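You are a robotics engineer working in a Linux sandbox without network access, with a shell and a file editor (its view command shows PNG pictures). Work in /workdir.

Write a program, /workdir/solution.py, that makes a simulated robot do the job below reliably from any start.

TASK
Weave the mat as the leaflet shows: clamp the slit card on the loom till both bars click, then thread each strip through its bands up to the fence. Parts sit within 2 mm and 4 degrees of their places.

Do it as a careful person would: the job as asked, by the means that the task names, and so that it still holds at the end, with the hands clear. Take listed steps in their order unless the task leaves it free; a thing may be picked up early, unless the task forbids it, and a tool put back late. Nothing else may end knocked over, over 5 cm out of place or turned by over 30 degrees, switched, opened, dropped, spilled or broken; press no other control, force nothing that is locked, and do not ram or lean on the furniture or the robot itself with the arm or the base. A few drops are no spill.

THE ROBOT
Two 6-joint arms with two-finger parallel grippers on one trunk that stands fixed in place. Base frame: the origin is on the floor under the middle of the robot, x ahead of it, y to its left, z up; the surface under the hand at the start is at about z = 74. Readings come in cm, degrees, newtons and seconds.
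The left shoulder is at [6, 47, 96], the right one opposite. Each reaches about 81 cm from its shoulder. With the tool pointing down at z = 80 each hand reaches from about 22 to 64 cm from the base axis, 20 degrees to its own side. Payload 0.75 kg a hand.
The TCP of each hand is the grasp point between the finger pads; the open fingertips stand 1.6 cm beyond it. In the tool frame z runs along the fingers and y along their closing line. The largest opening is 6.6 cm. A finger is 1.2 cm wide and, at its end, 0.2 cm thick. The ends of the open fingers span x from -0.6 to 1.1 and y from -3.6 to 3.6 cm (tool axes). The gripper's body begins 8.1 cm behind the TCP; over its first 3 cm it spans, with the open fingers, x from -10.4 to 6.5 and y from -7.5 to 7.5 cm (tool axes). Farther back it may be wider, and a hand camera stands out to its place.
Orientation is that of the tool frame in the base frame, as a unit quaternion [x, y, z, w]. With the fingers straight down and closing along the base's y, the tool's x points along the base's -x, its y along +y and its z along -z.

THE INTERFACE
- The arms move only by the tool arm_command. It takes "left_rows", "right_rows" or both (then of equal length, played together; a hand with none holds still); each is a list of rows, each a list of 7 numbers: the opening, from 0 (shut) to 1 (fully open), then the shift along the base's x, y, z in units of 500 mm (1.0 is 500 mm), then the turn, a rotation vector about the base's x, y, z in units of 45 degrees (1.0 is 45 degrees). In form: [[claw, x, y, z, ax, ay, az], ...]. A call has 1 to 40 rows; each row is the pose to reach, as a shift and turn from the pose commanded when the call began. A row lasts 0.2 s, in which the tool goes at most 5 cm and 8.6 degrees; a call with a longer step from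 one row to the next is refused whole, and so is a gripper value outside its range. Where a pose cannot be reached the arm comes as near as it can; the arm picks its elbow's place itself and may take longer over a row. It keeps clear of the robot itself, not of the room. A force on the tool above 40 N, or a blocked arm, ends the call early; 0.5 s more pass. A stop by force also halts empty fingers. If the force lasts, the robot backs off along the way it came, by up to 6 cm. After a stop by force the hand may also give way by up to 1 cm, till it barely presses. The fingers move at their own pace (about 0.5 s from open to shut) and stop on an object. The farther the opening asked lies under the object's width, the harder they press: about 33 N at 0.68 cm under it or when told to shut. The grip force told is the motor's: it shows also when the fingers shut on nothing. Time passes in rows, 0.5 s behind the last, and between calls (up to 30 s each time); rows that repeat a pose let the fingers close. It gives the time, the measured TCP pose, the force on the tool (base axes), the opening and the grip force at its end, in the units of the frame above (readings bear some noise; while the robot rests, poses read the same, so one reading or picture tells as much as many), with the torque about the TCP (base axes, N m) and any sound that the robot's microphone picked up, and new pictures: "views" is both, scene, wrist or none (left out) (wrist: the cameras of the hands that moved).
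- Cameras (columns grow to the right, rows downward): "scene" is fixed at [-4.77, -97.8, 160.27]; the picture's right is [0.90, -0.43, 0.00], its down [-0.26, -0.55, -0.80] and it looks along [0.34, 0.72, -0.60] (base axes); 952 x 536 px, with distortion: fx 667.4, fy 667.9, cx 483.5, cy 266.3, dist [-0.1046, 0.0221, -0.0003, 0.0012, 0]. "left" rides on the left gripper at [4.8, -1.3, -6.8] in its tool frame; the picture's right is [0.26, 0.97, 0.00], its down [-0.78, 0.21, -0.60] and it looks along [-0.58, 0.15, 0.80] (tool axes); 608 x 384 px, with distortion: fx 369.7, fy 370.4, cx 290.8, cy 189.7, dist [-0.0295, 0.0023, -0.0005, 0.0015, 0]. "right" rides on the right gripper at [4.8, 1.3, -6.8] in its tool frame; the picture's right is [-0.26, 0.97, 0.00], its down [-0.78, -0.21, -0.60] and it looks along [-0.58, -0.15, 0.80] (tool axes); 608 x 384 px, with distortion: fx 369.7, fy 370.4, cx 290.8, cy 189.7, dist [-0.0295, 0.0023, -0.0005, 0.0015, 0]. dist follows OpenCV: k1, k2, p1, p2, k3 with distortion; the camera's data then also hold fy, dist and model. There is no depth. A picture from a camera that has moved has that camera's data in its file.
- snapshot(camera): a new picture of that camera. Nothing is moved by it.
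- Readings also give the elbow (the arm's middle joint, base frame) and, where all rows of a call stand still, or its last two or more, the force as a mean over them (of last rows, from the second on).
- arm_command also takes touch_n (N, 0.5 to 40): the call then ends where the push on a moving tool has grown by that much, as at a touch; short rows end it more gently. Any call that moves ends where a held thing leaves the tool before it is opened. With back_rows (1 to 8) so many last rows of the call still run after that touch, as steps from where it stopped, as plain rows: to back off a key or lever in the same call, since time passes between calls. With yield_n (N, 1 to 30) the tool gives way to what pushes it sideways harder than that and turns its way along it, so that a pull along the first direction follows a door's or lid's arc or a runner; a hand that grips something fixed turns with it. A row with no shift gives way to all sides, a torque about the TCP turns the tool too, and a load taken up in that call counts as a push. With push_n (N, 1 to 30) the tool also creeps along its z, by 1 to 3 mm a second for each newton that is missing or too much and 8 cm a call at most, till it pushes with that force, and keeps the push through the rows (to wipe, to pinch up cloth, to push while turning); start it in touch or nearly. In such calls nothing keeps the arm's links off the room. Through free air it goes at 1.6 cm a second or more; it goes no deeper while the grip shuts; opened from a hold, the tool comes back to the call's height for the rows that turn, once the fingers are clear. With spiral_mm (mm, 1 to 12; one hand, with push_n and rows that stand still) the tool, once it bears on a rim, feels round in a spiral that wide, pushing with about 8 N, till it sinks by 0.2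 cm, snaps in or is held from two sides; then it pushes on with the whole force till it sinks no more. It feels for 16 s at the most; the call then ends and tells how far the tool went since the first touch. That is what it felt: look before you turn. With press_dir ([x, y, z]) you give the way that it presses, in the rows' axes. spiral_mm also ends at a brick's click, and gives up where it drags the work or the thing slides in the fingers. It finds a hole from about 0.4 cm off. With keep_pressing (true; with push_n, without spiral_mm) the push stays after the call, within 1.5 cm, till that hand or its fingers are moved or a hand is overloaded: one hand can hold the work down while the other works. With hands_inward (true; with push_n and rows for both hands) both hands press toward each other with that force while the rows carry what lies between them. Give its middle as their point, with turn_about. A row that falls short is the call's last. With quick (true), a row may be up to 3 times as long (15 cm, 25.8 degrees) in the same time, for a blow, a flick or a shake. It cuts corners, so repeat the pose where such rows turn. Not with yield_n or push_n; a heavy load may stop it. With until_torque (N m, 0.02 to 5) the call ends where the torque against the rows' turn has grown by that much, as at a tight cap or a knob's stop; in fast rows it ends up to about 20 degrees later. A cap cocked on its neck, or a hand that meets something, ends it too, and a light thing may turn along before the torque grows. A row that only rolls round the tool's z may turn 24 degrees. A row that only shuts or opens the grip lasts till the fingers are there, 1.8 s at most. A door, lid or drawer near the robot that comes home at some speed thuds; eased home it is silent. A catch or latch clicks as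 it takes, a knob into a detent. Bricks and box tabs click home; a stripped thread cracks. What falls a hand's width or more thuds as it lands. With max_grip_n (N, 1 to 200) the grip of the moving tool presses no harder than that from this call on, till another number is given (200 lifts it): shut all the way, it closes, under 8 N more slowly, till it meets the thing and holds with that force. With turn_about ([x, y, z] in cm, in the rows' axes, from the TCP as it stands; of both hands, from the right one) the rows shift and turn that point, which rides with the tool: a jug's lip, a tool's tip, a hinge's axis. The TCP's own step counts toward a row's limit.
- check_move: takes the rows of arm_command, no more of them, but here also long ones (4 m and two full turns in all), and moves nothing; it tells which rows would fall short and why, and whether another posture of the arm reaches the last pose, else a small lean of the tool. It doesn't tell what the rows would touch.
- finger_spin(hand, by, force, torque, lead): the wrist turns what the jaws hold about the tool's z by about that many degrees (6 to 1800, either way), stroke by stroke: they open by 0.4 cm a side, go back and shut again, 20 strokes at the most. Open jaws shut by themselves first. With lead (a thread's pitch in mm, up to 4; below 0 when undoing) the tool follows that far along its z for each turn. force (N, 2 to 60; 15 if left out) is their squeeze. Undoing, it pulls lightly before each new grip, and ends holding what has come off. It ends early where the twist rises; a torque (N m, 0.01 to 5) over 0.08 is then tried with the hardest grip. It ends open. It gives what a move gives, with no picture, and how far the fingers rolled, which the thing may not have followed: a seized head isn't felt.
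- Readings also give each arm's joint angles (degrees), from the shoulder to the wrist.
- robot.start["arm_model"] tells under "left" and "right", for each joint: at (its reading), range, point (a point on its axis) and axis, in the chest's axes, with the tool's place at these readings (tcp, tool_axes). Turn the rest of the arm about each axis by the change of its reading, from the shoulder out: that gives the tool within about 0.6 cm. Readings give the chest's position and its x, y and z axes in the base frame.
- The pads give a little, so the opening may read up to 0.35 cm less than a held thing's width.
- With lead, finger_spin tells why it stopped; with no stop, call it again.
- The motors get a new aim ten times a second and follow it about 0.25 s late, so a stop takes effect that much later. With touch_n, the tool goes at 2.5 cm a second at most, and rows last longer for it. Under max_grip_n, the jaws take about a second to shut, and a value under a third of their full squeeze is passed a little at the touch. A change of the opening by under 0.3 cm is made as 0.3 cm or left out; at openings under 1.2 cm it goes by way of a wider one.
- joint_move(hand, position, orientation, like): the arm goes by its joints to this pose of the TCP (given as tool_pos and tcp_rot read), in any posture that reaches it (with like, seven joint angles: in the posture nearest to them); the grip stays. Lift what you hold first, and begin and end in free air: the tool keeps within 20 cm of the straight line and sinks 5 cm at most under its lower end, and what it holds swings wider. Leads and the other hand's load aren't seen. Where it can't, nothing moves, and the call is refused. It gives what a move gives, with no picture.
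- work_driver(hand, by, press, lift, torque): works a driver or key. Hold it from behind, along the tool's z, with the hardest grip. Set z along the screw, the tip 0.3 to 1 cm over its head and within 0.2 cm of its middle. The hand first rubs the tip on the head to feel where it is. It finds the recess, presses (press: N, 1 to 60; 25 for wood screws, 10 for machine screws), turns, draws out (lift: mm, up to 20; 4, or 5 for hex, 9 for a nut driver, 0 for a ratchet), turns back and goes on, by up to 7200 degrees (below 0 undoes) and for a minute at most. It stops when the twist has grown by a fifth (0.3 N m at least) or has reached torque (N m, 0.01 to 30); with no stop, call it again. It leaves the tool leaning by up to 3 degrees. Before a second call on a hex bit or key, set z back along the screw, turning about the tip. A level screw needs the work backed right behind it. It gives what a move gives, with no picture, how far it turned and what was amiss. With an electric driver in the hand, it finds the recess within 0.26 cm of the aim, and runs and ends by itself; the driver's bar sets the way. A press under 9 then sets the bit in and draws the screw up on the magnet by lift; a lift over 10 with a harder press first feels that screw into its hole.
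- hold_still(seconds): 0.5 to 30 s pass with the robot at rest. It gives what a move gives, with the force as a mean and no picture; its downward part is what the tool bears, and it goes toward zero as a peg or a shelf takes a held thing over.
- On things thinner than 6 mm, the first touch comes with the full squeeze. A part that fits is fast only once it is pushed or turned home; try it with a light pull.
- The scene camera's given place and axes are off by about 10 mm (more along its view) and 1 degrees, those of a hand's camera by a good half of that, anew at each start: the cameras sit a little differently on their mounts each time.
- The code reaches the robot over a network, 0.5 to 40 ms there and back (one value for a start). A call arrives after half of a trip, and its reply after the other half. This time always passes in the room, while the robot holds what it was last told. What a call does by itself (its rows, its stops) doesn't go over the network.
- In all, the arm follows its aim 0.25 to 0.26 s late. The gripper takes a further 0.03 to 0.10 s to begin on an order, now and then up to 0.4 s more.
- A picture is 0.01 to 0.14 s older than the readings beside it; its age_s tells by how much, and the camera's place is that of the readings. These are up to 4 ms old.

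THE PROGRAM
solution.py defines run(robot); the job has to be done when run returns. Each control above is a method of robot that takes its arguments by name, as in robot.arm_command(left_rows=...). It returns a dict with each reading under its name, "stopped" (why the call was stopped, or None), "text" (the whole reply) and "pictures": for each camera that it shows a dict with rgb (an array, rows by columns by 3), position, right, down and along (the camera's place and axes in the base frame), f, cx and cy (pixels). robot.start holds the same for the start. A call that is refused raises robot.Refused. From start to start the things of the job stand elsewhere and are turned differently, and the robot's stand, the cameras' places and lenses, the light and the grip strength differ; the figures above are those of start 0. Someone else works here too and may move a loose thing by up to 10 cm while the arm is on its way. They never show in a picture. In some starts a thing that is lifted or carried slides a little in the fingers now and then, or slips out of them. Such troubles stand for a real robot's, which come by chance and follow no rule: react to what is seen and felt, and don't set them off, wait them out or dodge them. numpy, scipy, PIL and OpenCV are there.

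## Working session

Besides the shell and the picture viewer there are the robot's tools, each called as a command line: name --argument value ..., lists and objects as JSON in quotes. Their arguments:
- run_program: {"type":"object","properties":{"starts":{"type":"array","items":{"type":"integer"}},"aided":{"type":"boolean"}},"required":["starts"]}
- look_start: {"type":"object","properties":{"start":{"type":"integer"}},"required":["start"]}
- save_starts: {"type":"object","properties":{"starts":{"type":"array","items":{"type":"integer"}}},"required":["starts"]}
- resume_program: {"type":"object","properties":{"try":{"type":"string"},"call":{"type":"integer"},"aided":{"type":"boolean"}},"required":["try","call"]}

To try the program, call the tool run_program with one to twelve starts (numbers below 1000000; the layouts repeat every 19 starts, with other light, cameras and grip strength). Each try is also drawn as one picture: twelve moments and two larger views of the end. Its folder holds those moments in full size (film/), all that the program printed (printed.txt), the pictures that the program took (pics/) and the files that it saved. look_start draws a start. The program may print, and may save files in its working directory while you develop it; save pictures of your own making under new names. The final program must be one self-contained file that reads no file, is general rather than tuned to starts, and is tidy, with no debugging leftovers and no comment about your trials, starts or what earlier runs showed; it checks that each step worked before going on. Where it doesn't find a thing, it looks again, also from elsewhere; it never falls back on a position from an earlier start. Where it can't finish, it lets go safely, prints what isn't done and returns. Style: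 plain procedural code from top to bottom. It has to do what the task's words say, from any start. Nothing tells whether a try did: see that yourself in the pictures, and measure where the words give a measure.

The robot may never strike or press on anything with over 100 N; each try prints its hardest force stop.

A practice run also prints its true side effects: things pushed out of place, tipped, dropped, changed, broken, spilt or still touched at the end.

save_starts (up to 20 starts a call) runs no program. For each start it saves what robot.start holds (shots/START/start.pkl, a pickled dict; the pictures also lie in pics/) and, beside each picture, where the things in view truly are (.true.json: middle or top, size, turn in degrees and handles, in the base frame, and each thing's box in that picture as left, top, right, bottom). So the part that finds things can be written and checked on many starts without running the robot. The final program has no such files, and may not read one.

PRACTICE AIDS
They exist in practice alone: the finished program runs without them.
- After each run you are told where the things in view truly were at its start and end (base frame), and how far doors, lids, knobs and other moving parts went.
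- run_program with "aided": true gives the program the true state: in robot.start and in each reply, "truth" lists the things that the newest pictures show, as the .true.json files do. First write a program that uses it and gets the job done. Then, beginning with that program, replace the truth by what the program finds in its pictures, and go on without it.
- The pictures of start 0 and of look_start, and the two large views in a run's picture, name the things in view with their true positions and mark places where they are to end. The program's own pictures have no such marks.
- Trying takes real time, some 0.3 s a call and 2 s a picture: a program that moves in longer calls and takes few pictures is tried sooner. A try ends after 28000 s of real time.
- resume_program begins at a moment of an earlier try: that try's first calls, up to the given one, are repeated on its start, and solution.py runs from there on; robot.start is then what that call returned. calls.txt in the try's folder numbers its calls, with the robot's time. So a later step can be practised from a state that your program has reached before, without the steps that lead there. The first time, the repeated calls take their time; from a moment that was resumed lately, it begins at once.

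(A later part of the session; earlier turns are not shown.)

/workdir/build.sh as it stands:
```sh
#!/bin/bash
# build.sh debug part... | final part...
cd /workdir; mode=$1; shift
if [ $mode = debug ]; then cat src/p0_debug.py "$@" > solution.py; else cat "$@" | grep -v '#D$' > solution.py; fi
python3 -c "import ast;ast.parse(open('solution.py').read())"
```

```bash
cd /workdir && cat src/p4_state.py src/p5_arms.py
```

```text
# ---------------------------------------------------------------- arm geometry
# Six joints: waist, shoulder, elbow, forearm roll, wrist pitch, wrist roll. Poses are from the shoulder.

SHOULDER = {'left': shift(6, 47, 96), 'right': shift(6, -47, 96)}
UPPER_ARM, FOREARM, HAND_LENGTH, WRIST_REACH = (5.955, 30.), 30., 19.975, 60.2
LINKS = [(np.eye(4), 'z'), (np.eye(4), 'y'), (shift(UPPER_ARM[0], 0, UPPER_ARM[1]), 'y'),
         (shift(FOREARM), 'x'), (np.eye(4), 'y'), (np.eye(4), 'x')]
FLANGE = turn('y', np.pi / 2) @ shift(z=HAND_LENGTH)
JOINT_LOW, JOINT_HIGH = DEG * np.array([[-170, -100, -80, -168, 10, -172], [170, 69, 86, 168, 123, 172]])


def link_poses(q):
    """The pose of each link, and last that of the tool."""
    poses = [np.eye(4)]
    for (link, axis), angle in zip(LINKS, q):
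        poses.append(poses[-1] @ link @ turn(axis, angle))
    return poses[1:] + [poses[-1] @ FLANGE]


def joint_motions(poses):
    """The motion of the tool, in its own frame, for a turn of each joint."""
    back = inv(poses[6])
    return np.array([adjoint(back @ T)[:, 3 + 'xyz'.index(axis)] for T, (_, axis) in zip(poses, LINKS)]).T


def joints_for(T):
    """Joint angles for a tool pose, and how much farther the arm would reach."""
    wrist = T[:3, 3] - HAND_LENGTH * T[:3, 2]
    upper, crank, distance = np.hypot(*UPPER_ARM), np.arctan2(*UPPER_ARM), min(np.linalg.norm(wrist), WRIST_REACH)
    rise, bend = np.arccos(np.clip([(upper ** 2 + distance ** 2 - FOREARM ** 2) / (2 * upper * distance),
                                    (upper ** 2 + FOREARM ** 2 - distance ** 2) / (2 * upper * FOREARM)], -1, 1))
    q = [np.arctan2(wrist[1], wrist[0]), np.arccos(unit(wrist)[2]) - rise - crank, np.pi / 2 - bend + crank]
    M = turn('y', -q[1] - q[2]) @ turn('z', -q[0]) @ T @ turn('y', -np.pi / 2)
    q += [np.arctan2(M[1, 0], -M[2, 0]), np.arccos(np.clip(M[0, 0], -1, 1)), np.arctan2(M[0, 1], M[0, 2])]
    return np.array(q), WRIST_REACH - np.linalg.norm(wrist)


# ---------------------------------------------------------------- what is known, and how well
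# One Kalman filter holds the errors of both arms, the mounts of the cameras and the poses of all things.

POSE, PARENT, SLOT, MODEL = {}, {}, {}, {}
COV = np.zeros((132, 132))
JOINTS, GAP = {}, {}
SHAPE_ERROR = np.diag([.015, .015, .025, .002, .002, .001]) ** 2


def declare(name, value, sigma, parent=None):
    """Begins, or begins anew, the estimate of a pose or of an arm's six joint offsets."""
    slot = SLOT.setdefault(name, slice(6 * len(SLOT), 6 * len(SLOT) + 6))
    POSE[name], PARENT[name] = value, parent
    COV[slot] = COV[:, slot] = 0
    loosen(name, sigma)


def loosen(name, sigma, about=np.eye(4)):
    """Allows for a motion of that size, in the given frame, which nobody has seen."""
    A = adjoint(about) * sigma
    COV[SLOT[name], SLOT[name]] += A @ A.T


def locate(name):
    """A pose in the base frame, and how it moves with the filter's state."""
    if name is None:
        return np.eye(4), np.zeros((6, len(COV)))
    T, J = locate(PARENT[name])
    local, own = POSE[name], np.eye(6)
    if name.endswith(' arm'):
        poses = link_poses(JOINTS[name.split()[0]] + POSE[name])
        local, own = poses[6], joint_motions(poses)
    J = adjoint(inv(local)) @ J
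    J[:, SLOT[name]] += own
    return T @ local, J


def relate(name, viewer):
    (T, J), (V, JV) = locate(name), locate(viewer)
    T = inv(V) @ T
    return T, J - adjoint(inv(T)) @ JV


def where(name, viewer=None):
    return relate(name, viewer)[0]


def attach(name, parent):
    """From now on the thing moves with that parent."""
    POSE[name], J = relate(name, parent)
    PARENT[name] = parent
    F = np.eye(len(COV))
    F[SLOT[name]] = J
    COV[:] = F @ COV @ F.T


def correct(name, viewer, info, pull):
    """Takes in evidence about the pose of one thing as seen from another."""
    before, expected, change = dict(POSE), where(name, viewer), np.zeros(len(COV))
    for _ in range(3):
        T, J = relate(name, viewer)
        gain = COV @ J.T @ np.linalg.inv(np.eye(6) + info @ J @ COV @ J.T)
        change = gain @ (pull + info @ (J @ change - twist(inv(expected) @ T)))
        for key, slot in SLOT.items():
            POSE[key] = before[key] + change[slot] if key.endswith(' arm') else before[key] @ step(change[slot])
    COV[:] -= gain @ info @ J @ COV
    COV[:] = (COV + COV.T) / 2


def scene_in(view, without):
    return [(MODEL[name], where(name, view['camera'])) for name in MODEL if name != without]


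def measure(view, name, tries):
    """The best fit of a thing's shape near its expected pose."""
    T, J = relate(name, view['camera'])
    case, fits = (view, MODEL[name], T, 2 * J @ COV @ J.T + 30 * SHAPE_ERROR, scene_in(view, name)), []
    while len(fits) <= tries and not any(fit['share'] > .9 or fit['due'] == 0 for fit in fits):
        fits.append(fit_pose(*case, narrow_down(*case) if fits else np.zeros(6)))
        fits[-1]['drawn'] = DEBUG.pop('fit', None)  #D
    return max(fits, key=merit)


def merit(fit):
    return fit['share'] ** 3 * fit['length']


def accept(view, name, fit):
    """Takes in a fit. If it is far from what was expected, the thing has moved, not the camera."""
    J = relate(name, view['camera'])[1]
    surprise = fit['d'] @ np.linalg.solve(J @ COV @ J.T + 4 * SHAPE_ERROR, fit['d'])
    note_fit(view, name, dict(fit, surprise=surprise), True)  #D
    if surprise > 40:
        say('surprise', name, surprise, fit['d'][:3], fit['d'][3:] / DEG, fit['share'])  #D
        loosen(name, fit['d'])
    soften = np.linalg.inv(np.eye(6) + fit['info'] @ SHAPE_ERROR)
    correct(name, view['camera'], soften @ fit['info'], soften @ fit['pull'])


def track(view, name, tries=2, share=.62):
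    """Corrects the estimates by a thing's edges in the view; tells whether the thing was seen."""
    fit = measure(view, name, tries)
    seen = fit['share'] > share and fit['length'] > 80
    if seen:
        accept(view, name, fit)
    else: note_fit(view, name, fit, seen)  #D
    return seen


# ---------------------------------------------------------------- driving the arms
# The joints sag under the arm's weight and stick by friction, so each aim leads its goal by both.

ROBOT, AIM, CLAW, BIAS, BAND, FORCE, VIEW, SOUNDS = {}, {}, {}, {}, {}, {}, {}, []
JOINT_SIGNS = {'left': [-1, 1, 1, -1, 1, -1], 'right': [1] * 6}
STICKING = DEG * np.array([.25, .72, .4, .2, .13, .28])
SAG = DEG * np.array([0, .16, .16, .8, .5, 0]) * .0785
GIVE = DEG * np.array([.3, .16, .16, .8, .8, .8]) / 100


class Trouble(Exception):
    """A step went wrong."""


def held_by(hand):
    return [name for name in MODEL if PARENT[name] == hand]


def read_pose(reply, hand):
    return frame(reply[hand + '_tool_pos'], Rotation.from_quat(reply[hand + '_tcp_rot']).as_matrix())


def read_joints(reply, hand):
    """The joint angles that agree best with their own rounded readings and with those of the tool."""
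    q = DEG * (np.delete(reply[hand + '_joint angles'], 2) * JOINT_SIGNS[hand] - [0, 0, 90, 0, 0, 0])
    poses, weight = link_poses(q), np.repeat([.06, .9], 3)
    J = joint_motions(poses) * weight[:, None]
    miss = twist(inv(SHOULDER[hand] @ poses[6]) @ read_pose(reply, hand)) * weight
    return q + np.linalg.solve(J.T @ J + np.eye(6), J.T @ miss)


def take_readings(reply):
    for hand in HANDS:
        q = read_joints(reply, hand)
        loosen(hand + ' arm', .001 * np.sqrt(np.abs(q - JOINTS.get(hand, q))))
        declare(hand, np.eye(4), [.025, .025, .025, .001, .001, .001], hand + ' arm')
        JOINTS[hand], FORCE[hand] = q, np.array(reply[hand + '_contact_force'])
        if GAP.get(hand) != reply[hand + '_finger_gap']:
            GAP[hand] = reply[hand + '_finger_gap']
            MODEL[hand] = build(finger_faces(GAP[hand]), .1)
    if reply.get('heard'):
        SOUNDS.append(reply['heard'])
    note_reply(reply)  #D
    return reply


def aimed_pose(hand, q):
    return SHOULDER[hand] @ link_poses(q)[6]


def sag(q):
    poses = link_poses(q)
    elbow, wrist = poses[2][:3, 3], poses[3][:3, 3]
    weights = [(1, elbow / 2), (2, (elbow + wrist) / 2), (5, apply(poses[6], [1, 0, -11]))]
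    levers = [sum(centre - T[:3, 3] for link, centre in weights if link >= i) for i, T in enumerate(poses[:6])]
    axes = [T[:3, 'xyz'.index(axis)] for T, (_, axis) in zip(poses, LINKS)]
    return SAG * np.sum(np.cross(levers, [0, 0, -1]) * axes, 1)


def reset_aim(hand):
    """Puts the aim to where the arm is, since rows count from it."""
    AIM[hand], BIAS[hand], BAND[hand] = JOINTS[hand] - sag(JOINTS[hand]), np.zeros(6), STICKING
    T = aimed_pose(hand, AIM[hand])
    take_readings(ROBOT['robot'].joint_move(hand=hand, position=T[:3, 3].tolist(),
                                            orientation=Rotation.from_matrix(T[:3, :3]).as_quat().tolist()))


def play(hand, aims, pace=4., **options):
    """Moves the aim through these joint angles, by at most pace cm a row."""
    steps = [AIM[hand]]
    for aim in aims:
        rate = joint_motions(link_poses((aim + steps[-1]) / 2)) @ (aim - steps[-1])
        count = int(max(np.linalg.norm(rate[:3]) / pace, np.linalg.norm(rate[3:]) / (1.8 * pace * DEG))) + 1
        steps += list(np.linspace(steps[-1], aim, count + 1)[1:])
    while len(steps) > 1:
        start, rows = aimed_pose(hand, steps[0]), []
        while len(steps) > 1 and len(rows) < 40 and not (rows and np.linalg.norm(rows[-1][4:]) > 3.6):
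            steps.pop(0)
            T = aimed_pose(hand, steps[0])
            rows.append([CLAW[hand], *(T[:3, 3] - start[:3, 3]) / 50, *twist(T @ inv(start))[3:] / (45 * DEG)])
        AIM[hand] = steps[0]
        order = {hand + '_rows': np.array(rows).tolist(), **(options if len(steps) == 1 else {})}
        reply = take_readings(ROBOT['robot'].arm_command(**order))
        if reply['stopped'] or 'out of reach' in reply['text']:
            AIM.update({arm: JOINTS[arm] - sag(JOINTS[arm]) for arm in HANDS})
            for name in held_by('left') + held_by('right') if 'left the tool' in reply['text'] else ():
                attach(name, None)
                del MODEL[name]
            raise Trouble(f"the {hand} arm was stopped: {reply['stopped'] or 'out of reach'}")
    return reply


def follow(hand, goals, pace=4., free=True, **options):
    """Moves the joints through these angles; in free air, learns how far the aim has to lead."""
    start, aims = JOINTS[hand], []
    for last, goal in zip([start] + goals, goals):
        way = np.clip((goal - last) / (.1 * DEG), -1, 1)
        aims.append(goal - sag(goal) + BIAS[hand] + BAND[hand] * way)
    reply = play(hand, aims + aims[-1:], pace, **options)
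    if free:
        lag = AIM[hand] - JOINTS[hand] + sag(JOINTS[hand]) - BIAS[hand]
        slid = (np.abs(way) == 1) & ((JOINTS[hand] - last) * way > .1 * DEG)
        surprise = np.clip(lag - np.where(slid, BAND[hand] * way, np.clip(lag, -BAND[hand], BAND[hand])), -.4 * DEG, .4 * DEG)
        BIAS[hand] = np.clip(BIAS[hand] + .25 * surprise, -.6 * DEG, .6 * DEG)
        BAND[hand] = np.clip(BAND[hand] + .1 * surprise * way, .7 * STICKING, 1.3 * STICKING)
    return reply


def joints_at(hand, T):
    """The joint readings at which the tool truly has this pose, or comes nearest to it."""
    return np.clip(joints_for(inv(POSE[hand + ' base']) @ T)[0] - POSE[hand + ' arm'], JOINT_LOW, JOINT_HIGH)


def slack(hand, T):
    """About how far inside the arm's reach a tool pose lies."""
    q, spare = joints_for(inv(POSE[hand + ' base']) @ T)
    q = q - POSE[hand + ' arm']
    return min(spare, 25 * np.min(np.minimum(q - JOINT_LOW, JOINT_HIGH - q)))


def tool_at(hand, q):
    return POSE[hand + ' base'] @ link_poses(q + POSE[hand + ' arm'])[6]


def glide(hand, T, pace=1.5, **options):
    """Moves the tool in a straight line."""
    start = where(hand)
    way = twist(inv(start) @ T)
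    count = int(np.linalg.norm(way[:3]) / pace * 1.1) + 1
    goals = [joints_at(hand, start @ step(way * k / count)) for k in range(1, count + 1)]
    return follow(hand, goals, max(pace, 1.5), **options)


def settle(hand, T, points=((0, 0, 1),), within=.06, tries=6):
    """Moves on until these points of the tool's frame are where the pose has them."""
    for i in range(tries):
        glide(hand, T)
        if np.abs(apply(where(hand), points) - apply(T, points)).max() < within:
            break
    say('settle', hand, i + 1, (apply(where(hand), points) - apply(T, points)).ravel())  #D


def lead_per_newton(hand, direction):
    """The change of the aim that makes the tool push that way by one newton more."""
    poses = link_poses(JOINTS[hand])
    return GIVE * (direction @ poses[6][:3, :3] @ joint_motions(poses)[:3])


def set_fingers(hand, gap, **options):
    CLAW[hand] = gap / 6.6
    return play(hand, [AIM[hand]] * 3, **options)
```

```bash
cd /workdir && cat src/p6_plan.py src/p7_find.py
```

```text
# ---------------------------------------------------------------- keeping clear, choosing viewpoints

HAND_SPHERES = ([(0, y, -7.7, 2.5) for y in (-5.8, -3, 0, 3, 5.8)] + [(-8, y, -11.3, 3) for y in (-1, 1)]
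                + [(-4.5, 0, -12, 2.2), (0, 0, -11.5, 3.4), (0, 0, -16, 4)])
FINGER_SPHERES = np.linspace([(x, y, 1.6, .1) for x in (.84, -.15) for y in (0, .18)],
                             [(x, y, -4.4, .5) for x in (2, -2.3) for y in (.6, 2.8)], 11).reshape(-1, 4)
BODY, ARM_MARGIN, BRUSHING = 17, 3., 50


def pointing(heading, lean=0., spin=0.):
    """Tool axes: fingers down, leaning towards the heading; spin 0 has the camera look that way."""
    return turn('z', heading) @ turn('y', -lean) @ turn('z', spin) @ turn('y', np.pi)


def heading_to(hand, point):
    x, y, _ = point - SHOULDER[hand][:3, 3]
    return np.arctan2(y, x)


def some_points(name, T):
    points = MODEL[name]['points']
    return apply(T, points[::len(points) // 50])


def spheres(hand, q, gap=None):
    """Spheres round forearm and hand (the first BODY ones) and fingers: at that gap, or as they are with their load."""
    poses = [POSE[hand + ' base'] @ T for T in link_poses(q + POSE[hand + ' arm'])]
    finger = FINGER_SPHERES + [0, (GAP[hand] if gap is None else gap) / 2, 0, 0]
    load = [np.insert(some_points(name, POSE[name]), 3, .1, 1) for name in held_by(hand) if gap is None]
    own = np.vstack([HAND_SPHERES, [*apply(POSE[hand + ' camera'], [0, 0, -.9]), 1.7], finger, finger * [1, -1, 1, 1], *load])
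    centres = np.vstack([apply(poses[3], [(-x, 0, 0) for x in range(0, 31, 6)]), apply(poses[6], own[:, :3])])
    return centres, np.r_[[4] * 6, own[:, 3]]


def obstacles(*without):
    """Boxes round table, leaflet, the clutter beside it, the robot's stand and the things: inverse poses and half sizes."""
    board = where('board')
    boxes = [(shift(z=TABLE_Z), (0, -90, -30), (130, 90, 0)), (board, (-18, -30, -9), (40, 30, 0)),
             (board @ shift(19.5) @ turn('y', 36 * DEG), (0, -21.5, 0), (12, 21.5, 33.5)),
             (board, (2.5, -54, 0), (26, -33, 5.3)), (board, (2.5, -54, 0), (26, -35, 6.5)),
             (np.eye(4), (-20, -60, 0), (19.8, 60, 86.3)), *((SHOULDER[hand], (-10, -10, -20), (13, 10, -1.5)) for hand in HANDS)]
    boxes += [(where(name), *box) for name in MODEL if name not in without for box in MODEL[name].get('boxes', [])]
    return (np.array([inv(T @ frame(np.add(low, high) / 2)) for T, low, high in boxes]),
            np.array([np.subtract(high, low) / 2 for _, low, high in boxes]))


def room(body, boxes):
    """The least distance between spheres and boxes."""
    (centres, radii), (backs, halves) = body, boxes
    out = np.abs(centres @ backs[:, :3, :3].transpose(0, 2, 1) + backs[:, None, :3, 3]) - halves[:, None]
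    return np.min(np.linalg.norm(np.maximum(out, 0), axis=2) + np.minimum(out.max(2), 0) - radii)


def apart(body, other):
    """The least distance between two sets of spheres."""
    return np.min(np.linalg.norm(body[0][:, None] - other[0], axis=2) - body[1][:, None] - other[1])


def strain(hand, T, gap, boxes, spare=.8):
    """The cost of working at this pose: none well inside the reach, high where the hand may brush against
    something, infinite where it can't be."""
    reach = slack(hand, T)
    overlap = -room(spheres(hand, joints_at(hand, T), gap), boxes) if reach >= spare else np.inf
    return np.inf if overlap > .8 else .7 * max(0, 2.5 - reach) ** 2 + BRUSHING * (1 + overlap) * (overlap > 0)


def possible(hand, poses, gap, boxes, spare=.8):
    return all(strain(hand, T, gap, boxes, spare) < BRUSHING for T in poses)


def plan_path(hand, goal):
    """Joint angles along a way to the goal that is as straight and low as the things allow, or None."""
    start, boxes, other = JOINTS[hand], obstacles(*held_by(hand)), spheres(OTHER[hand], JOINTS[OTHER[hand]])
    middle = POSE[held_by(hand)[0]][:3, 3] if held_by(hand) else np.zeros(3)
    ends = [apply(tool_at(hand, q), middle) for q in (start, goal)]
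    count = int(max(np.linalg.norm(ends[1] - ends[0]) / 3, np.abs(goal - start).max() / (6 * DEG))) + 2
    margin = min(1, *(room(spheres(hand, q), boxes) - .1 for q in (start, goal)))
    spacing = min(ARM_MARGIN, apart(spheres(hand, start), other) - .1)
    inward = unit((SHOULDER[hand][:3, 3] - np.mean(ends, 0)) * [1, 1, 0])
    for lift, pull in ((0, 0), (2, 0), (4, 0), (4, 5), (8, 0), (8, 5), (8, 12), (14, 5), (14, 15)):
        path = []
        for s in np.linspace(0, 1, count + lift // 2 + pull // 2 + 1)[1:]:
            T = tool_at(hand, start + s * (goal - start))
            detour = ([0, 0, lift] + pull * inward) * min(1, 4 * s, 4 - 4 * s)
            q = joints_at(hand, frame(ends[0] + s * (ends[1] - ends[0]) + detour - apply(T, middle)) @ T)
            body, jump = spheres(hand, q), np.abs(q - ([start] + path)[-1]).max()
            if room(body, boxes) < margin or apart(body, other) < spacing or jump > 25 * DEG:
                break
            path.append(q)
        else:
            return path
    return None


def rest_pose(hand):
    side = np.sign(SHOULDER[hand][1, 3])
    return shift(30, 38 * side, 98) @ pointing(-20 * DEG * side)


def travel(hand, T):
    """Takes the tool to a pose in free air; the other arm makes way if it has to."""
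    for mover in (OTHER[hand], hand, None):
        path = plan_path(hand, joints_at(hand, T))
        if path:
            return follow(hand, path)
        aside = mover and not held_by(mover) and plan_path(mover, joints_at(mover, rest_pose(mover)))
        if aside:
            say('make way', mover)  #D
            follow(mover, aside)
    raise Trouble(f'no free way for the {hand} arm')


def share_in_sight(hand, T, points, blockers):
    """The share of the points that the hand's camera would show from this tool pose."""
    mount = POSE[hand + ' camera']
    back = inv(T @ mount)
    view, seen = dict(VIEW[hand], arm=(apply(back, blockers[0]), blockers[1])), apply(back, points)
    return np.mean(in_sight(view, seen) & (cast([(MODEL[hand], inv(mount))], seen)[0] > 1))


def aim_camera(hand, points, distance, facing=None, work=()):
    """Moves the hand to where its camera shows the points, clear of the other tool at its work poses.

    Unless it is told which way to face, the camera changes sides, so that two views in a row give depth.
    """
    other, mount = OTHER[hand], POSE[hand + ' camera']
    work = list(work) + [where(other)] * len(held_by(other)) or [rest_pose(other)]
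    bodies = [spheres(other, joints_at(other, T)) for T in work]
    blockers = spheres(other, joints_at(other, work[0]), GAP[other])
    facing = unit([*-.7 * unit(where(hand + ' camera')[:2, 2]), -1] if facing is None else facing)
    target, boxes, best, choices = np.mean(points, 0), obstacles(), -np.inf, []
    for _ in range(3000):
        side, lean, spin = DEG * RNG.uniform([-80, -10, -150], [80, 60, 150])
        T = pointing(heading_to(hand, target) + side, lean, spin)
        reach, sight = RNG.triangular(1, 1, 2.6), (T @ mount)[:3, :3] @ unit([0, RNG.uniform(-.3, 0), 1])
        T = frame(target - apply(T, mount[:3, 3]) - reach * distance * sight) @ T
        score = sight @ facing - .5 * reach
        if sight[2] < -.45 and score + 1.5 > best and slack(hand, T) > .5:
            q = joints_at(hand, T)
            body = spheres(hand, q)
            if room(body, boxes) > 2.5 and all(apart(body, worker) > ARM_MARGIN + 1.5 for worker in bodies):
                score += 1.5 * share_in_sight(hand, T, points, blockers) - .05 * np.abs(q - JOINTS[hand]).max()
                best = max(best, score)
                choices.append((score, T))
    for _, T in sorted(choices, key=lambda choice: -choice[0]):
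        if not held_by(other) or plan_path(hand, joints_at(hand, T)):
            return travel(hand, T)
    raise Trouble(f'no viewpoint for the {hand} hand')


# ---------------------------------------------------------------- looking and finding

CELL, HALF_MAP, TURNS = .35, 90, 72
BOARD_Z = TABLE_Z + BOARD_THICKNESS
PLACED = {}


def take_view(hand, reply=None):
    picture = (reply or ROBOT['robot'].snapshot(camera=hand))['pictures'][hand]
    centres, radii = spheres(OTHER[hand], JOINTS[OTHER[hand]])
    arm = apply(inv(where(hand + ' camera')), centres[:BODY]), radii[:BODY]
    VIEW[hand] = dict(prepare(picture), camera=hand + ' camera', arm=arm)
    note_view(VIEW[hand], picture)  #D
    return VIEW[hand]


def top_view(view, name, height, grounds):
    """A map of a level plane: its points, the slopes of their tones, and where one of the grounds should show."""
    camera, ticks = where(view['camera']), CELL * np.arange(-HALF_MAP, HALF_MAP)
    middle = camera[:3, 3] + camera[:3, 2] * (height - camera[2, 3]) / camera[2, 2]
    plane = middle + np.stack(np.meshgrid(ticks, ticks, 0, indexing='ij'), -1)[:, :, 0]
    seen = apply(inv(camera), plane)
    tones = cv2.GaussianBlur(tone(lookup(view['rgb'], project(view, seen))), (0, 0), .8)
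    free = in_sight(view, seen.reshape(-1, 3)).reshape(seen.shape[:2]) & (np.linalg.norm(seen, axis=2) < 55)
    free[free] = np.isin(STUFF, grounds)[cast(scene_in(view, name), seen[free])[1]]
    return plane, np.gradient(2.5 * tones, axis=(0, 1)), cv2.erode(free.astype(np.float32), np.ones((3, 3)))


def proposals(view, name, height, grounds, radius=np.inf):
    """Likely poses of a thing at about that height, from matching its outline all over the map round the loom."""
    model = MODEL[name]
    rim = np.nonzero(model['face'] == 0)[0]
    rim, own = rim[::len(rim) // 55], model['material'][0]
    points, along = model['points'][rim], model['along'][rim]
    outward = np.round(np.arctan2(-along[:, 0], along[:, 1]) * TURNS / (2 * np.pi)).astype(int)
    plane, (slope_x, slope_y), free = top_view(view, name, height + points[0, 2], grounds)
    steps = unit(TONES[own] - TONES[np.isin(MATERIALS, grounds + [MATERIALS[own] + ' side'])] + [1e-3, 0, 0])
    angles, maps, size = np.arange(TURNS) * 2 * np.pi / TURNS, [], len(free)
    for angle in angles:
        found = -np.cos(angle) * slope_x - np.sin(angle) * slope_y
        fits = np.maximum((found @ steps.T).max(2), 0) / (np.linalg.norm(found, axis=2) + .08)
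        maps.append(np.pad(np.float32(free * (fits ** 2 - .2) / len(rim)), HALF_MAP))
    scores = np.zeros((TURNS // 2, size, size), np.float32)
    for k, score in enumerate(scores):
        cells = np.round(apply(turn('z', angles[k]), points) / CELL).astype(int) + HALF_MAP
        for (i, j, _), way in zip(cells, outward):
            score += maps[(k + way) % TURNS][i:i + size, j:j + size]
    best, poses = scores.max(0) * (np.linalg.norm(plane - where('loom')[:3, 3], axis=2) < radius), []
    while len(poses) < 6 and best.max() > (.05 if name in ('loom', 'card') else .15):
        i, j = np.unravel_index(best.argmax(), best.shape)
        DEBUG.setdefault('scores', []).append(best.max())  #D
        poses.append(frame([*plane[i, j, :2], height]) @ turn('z', angles[scores[:, i, j].argmax()]))
        best[np.all(np.abs(apply(inv(poses[-1]), plane)) < [1.5, 12, 5], 2)] = 0
    return poses


def suppose(view, name, T, sigma):
    declare(name, inv(where(view['camera'])) @ T, sigma, view['camera'])
    attach(name, None)


def lay_level(name, height):
    """Takes in that the thing lies level at that height."""
    T, info = where(name), np.diag([0, 0, 1 / .04, 1 / .003, 1 / .003, 0]) ** 2
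    level = frame([*T[:2, 3], height]) @ turn('z', np.arctan2(T[1, 0], T[0, 0]))
    correct(name, None, info, info @ twist(inv(T) @ level))


def hue(rgb):
    return np.arctan2((rgb[0] + rgb[1]) / 2 - rgb[2], rgb[0] - rgb[1])


def plausible(name, fit):
    """Whether a fit shows enough of the thing, in its colour, and is not just its twin."""
    if fit['share'] < (.68 if name == 'loom' else .75) or fit['length'] < 200 or fit['extent'] < .6:
        return False
    colour, middle = COLOURS[MATERIALS[MODEL[name]['material'][0]]], apply(where(name), fit['d'][:3])
    twins = [where(other)[:3, 3] for other in MODEL if other != name and kind(other) == kind(name)]
    return ((name == 'card' or abs(hue(fit['colour']) - hue(colour)) < 16 * DEG)
            and all(np.linalg.norm((middle - twin) * [1, 1, .5]) > 1.5 for twin in twins))


def search(view, name):
    """Looks for a thing all over the view. Its estimate begins anew where it is found; otherwise it counts as lost."""
    guesses, MODEL[name] = [where(name)], shape_of(name)
    if name == 'loom':
        guesses += proposals(view, name, BOARD_Z + LOOM_HEIGHT, ['board', 'table'])
    else:
        guesses += proposals(view, name, BOARD_Z, ['board', 'table'])
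        guesses += proposals(view, name, BOARD_Z + LOOM_HEIGHT + .5, ['board', 'wood', 'card'], 15)[:3]
        guesses += proposals(view, name, BOARD_Z + LOOM_HEIGHT / 2, ['board', 'wood', 'card'], 24)[:2]
    finds, roll = [], .3 if kind(name) == 'bar' else .12
    level, sloping, leaning = [.5, .7, .1, .01, .01, .04], [.6, .7, .5, .06, .06, .04], [.8, 1, 1, .17, roll, .06]
    for odds, sigma, tries in ((1.5, level, 1), (1.1, sloping, 2), (1, leaning, 4)):
        for T in [guess @ turn('z', angle) for guess in guesses for angle in (0, np.pi)]:
            suppose(view, name, T, sigma)
            fit = measure(view, name, tries)
            if plausible(name, fit):
                finds.append((odds * merit(fit), fit, T, sigma))
        if name == 'loom' or any(fit['share'] > .9 for _, fit, _, _ in finds):
            break
    if not finds:
        suppose(view, name, guesses[0], np.zeros(6))
        del MODEL[name]
        return False
    _, fit, T, sigma = max(finds, key=lambda find: find[0])
    suppose(view, name, T, sigma)
    accept(view, name, fit)
    heights = apply(where(name), MODEL[name]['a'] * [1, 1, 0])[:, 2]
    for height in [BOARD_Z + LOOM_HEIGHT] if name == 'loom' else [BOARD_Z, TABLE_Z]:
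        if name == 'loom' or np.abs(heights - height).max() < .2:
            lay_level(name, height)
    say('found', name, show(where(name)), fit['share'], fit['length'])  #D
    return True


def allow_slip(name, size):
    """Allows for a slip of about that size: between the pads if the thing is held, else on its ground."""
    if PARENT[name] in HANDS:
        loosen(name, size * np.array([1, .05, 1, .02, .3, .02]), inv(POSE[name]))
    else:
        loosen(name, size * np.array([1, 1, .2, .02, .02, .1]))


def look(hand, *names):
    """Corrects by a new picture of the loom, the parts on it and the named things; tells whether these show."""
    view, seen = take_view(hand), set()
    for name in [name for name in dict.fromkeys(['loom', *PLACED, *names]) if name in MODEL]:
        shows = track(view, name)
        if name in names and not shows:
            allow_slip(name, .5)
            shows = track(view, name, tries=4, share=.72)
        if shows:
            seen |= {name, 'loom'} if name == 'card' and name in PLACED else {name}
    say('look', hand, names, 'MISSED %s' % (set(names) - seen) if set(names) - seen else '')  #D
    return seen >= set(names)


def nearer_hand(point):
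    return 'left' if point[1] > 0 else 'right'


def face(name, hand=None):
    """Turns a camera to the whole thing, and tells whose."""
    hand = hand or nearer_hand(where(name)[:3, 3])
    aim_camera(hand, some_points(name, where(name)), 25 if name in ('loom', 'card') else 19)
    return hand


def spots():
    return apply(where('board'), [(x, y, 0) for y in (-21, 21, 0, -34, 34) for x in (-3, 12, -18)])


def sweep(spot, names):
    """Looks round a spot on the table for those of the things that are lost."""
    hand = nearer_hand(spot)
    aim_camera(hand, spot + [(x, y, 0) for x in range(-10, 11, 4) for y in range(-10, 11, 4)], 27, facing=[0, 0, -1])
    look(hand)
    for name in names:
        if name not in MODEL:
            search(VIEW[hand], name)


def find(name):
    """Makes sure of where a thing lies; if it is not at its last place, looks ever farther off."""
    last = [*where(name)[:2, 3], BOARD_Z]
    for spot in sorted(np.vstack([spots(), last]), key=lambda spot: np.linalg.norm(spot - last)):
        if name not in MODEL:
            sweep(spot, [name])
        for _ in range(4):
            before = where(name)[:3, 3]
            if name in MODEL and search(take_view(face(name)), name) and np.linalg.norm(where(name)[:3, 3] - before) < 1:
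                return
        MODEL.pop(name, None)
    raise Trouble(f'the {name} is not to be found')
```

```bash
cd /workdir && export OPENBLAS_NUM_THREADS=1 && mkdir -p dev/src_v8 && cp src/p*.py dev/src_v8/ && timeout 550 python3 fake.py "[7]" 2>&1 | tail -8; ./build.sh debug src/p[1-9]*.py
```

```text
The mat is woven.
7 calls 434 pics 122 robot 971 cpu 72
```

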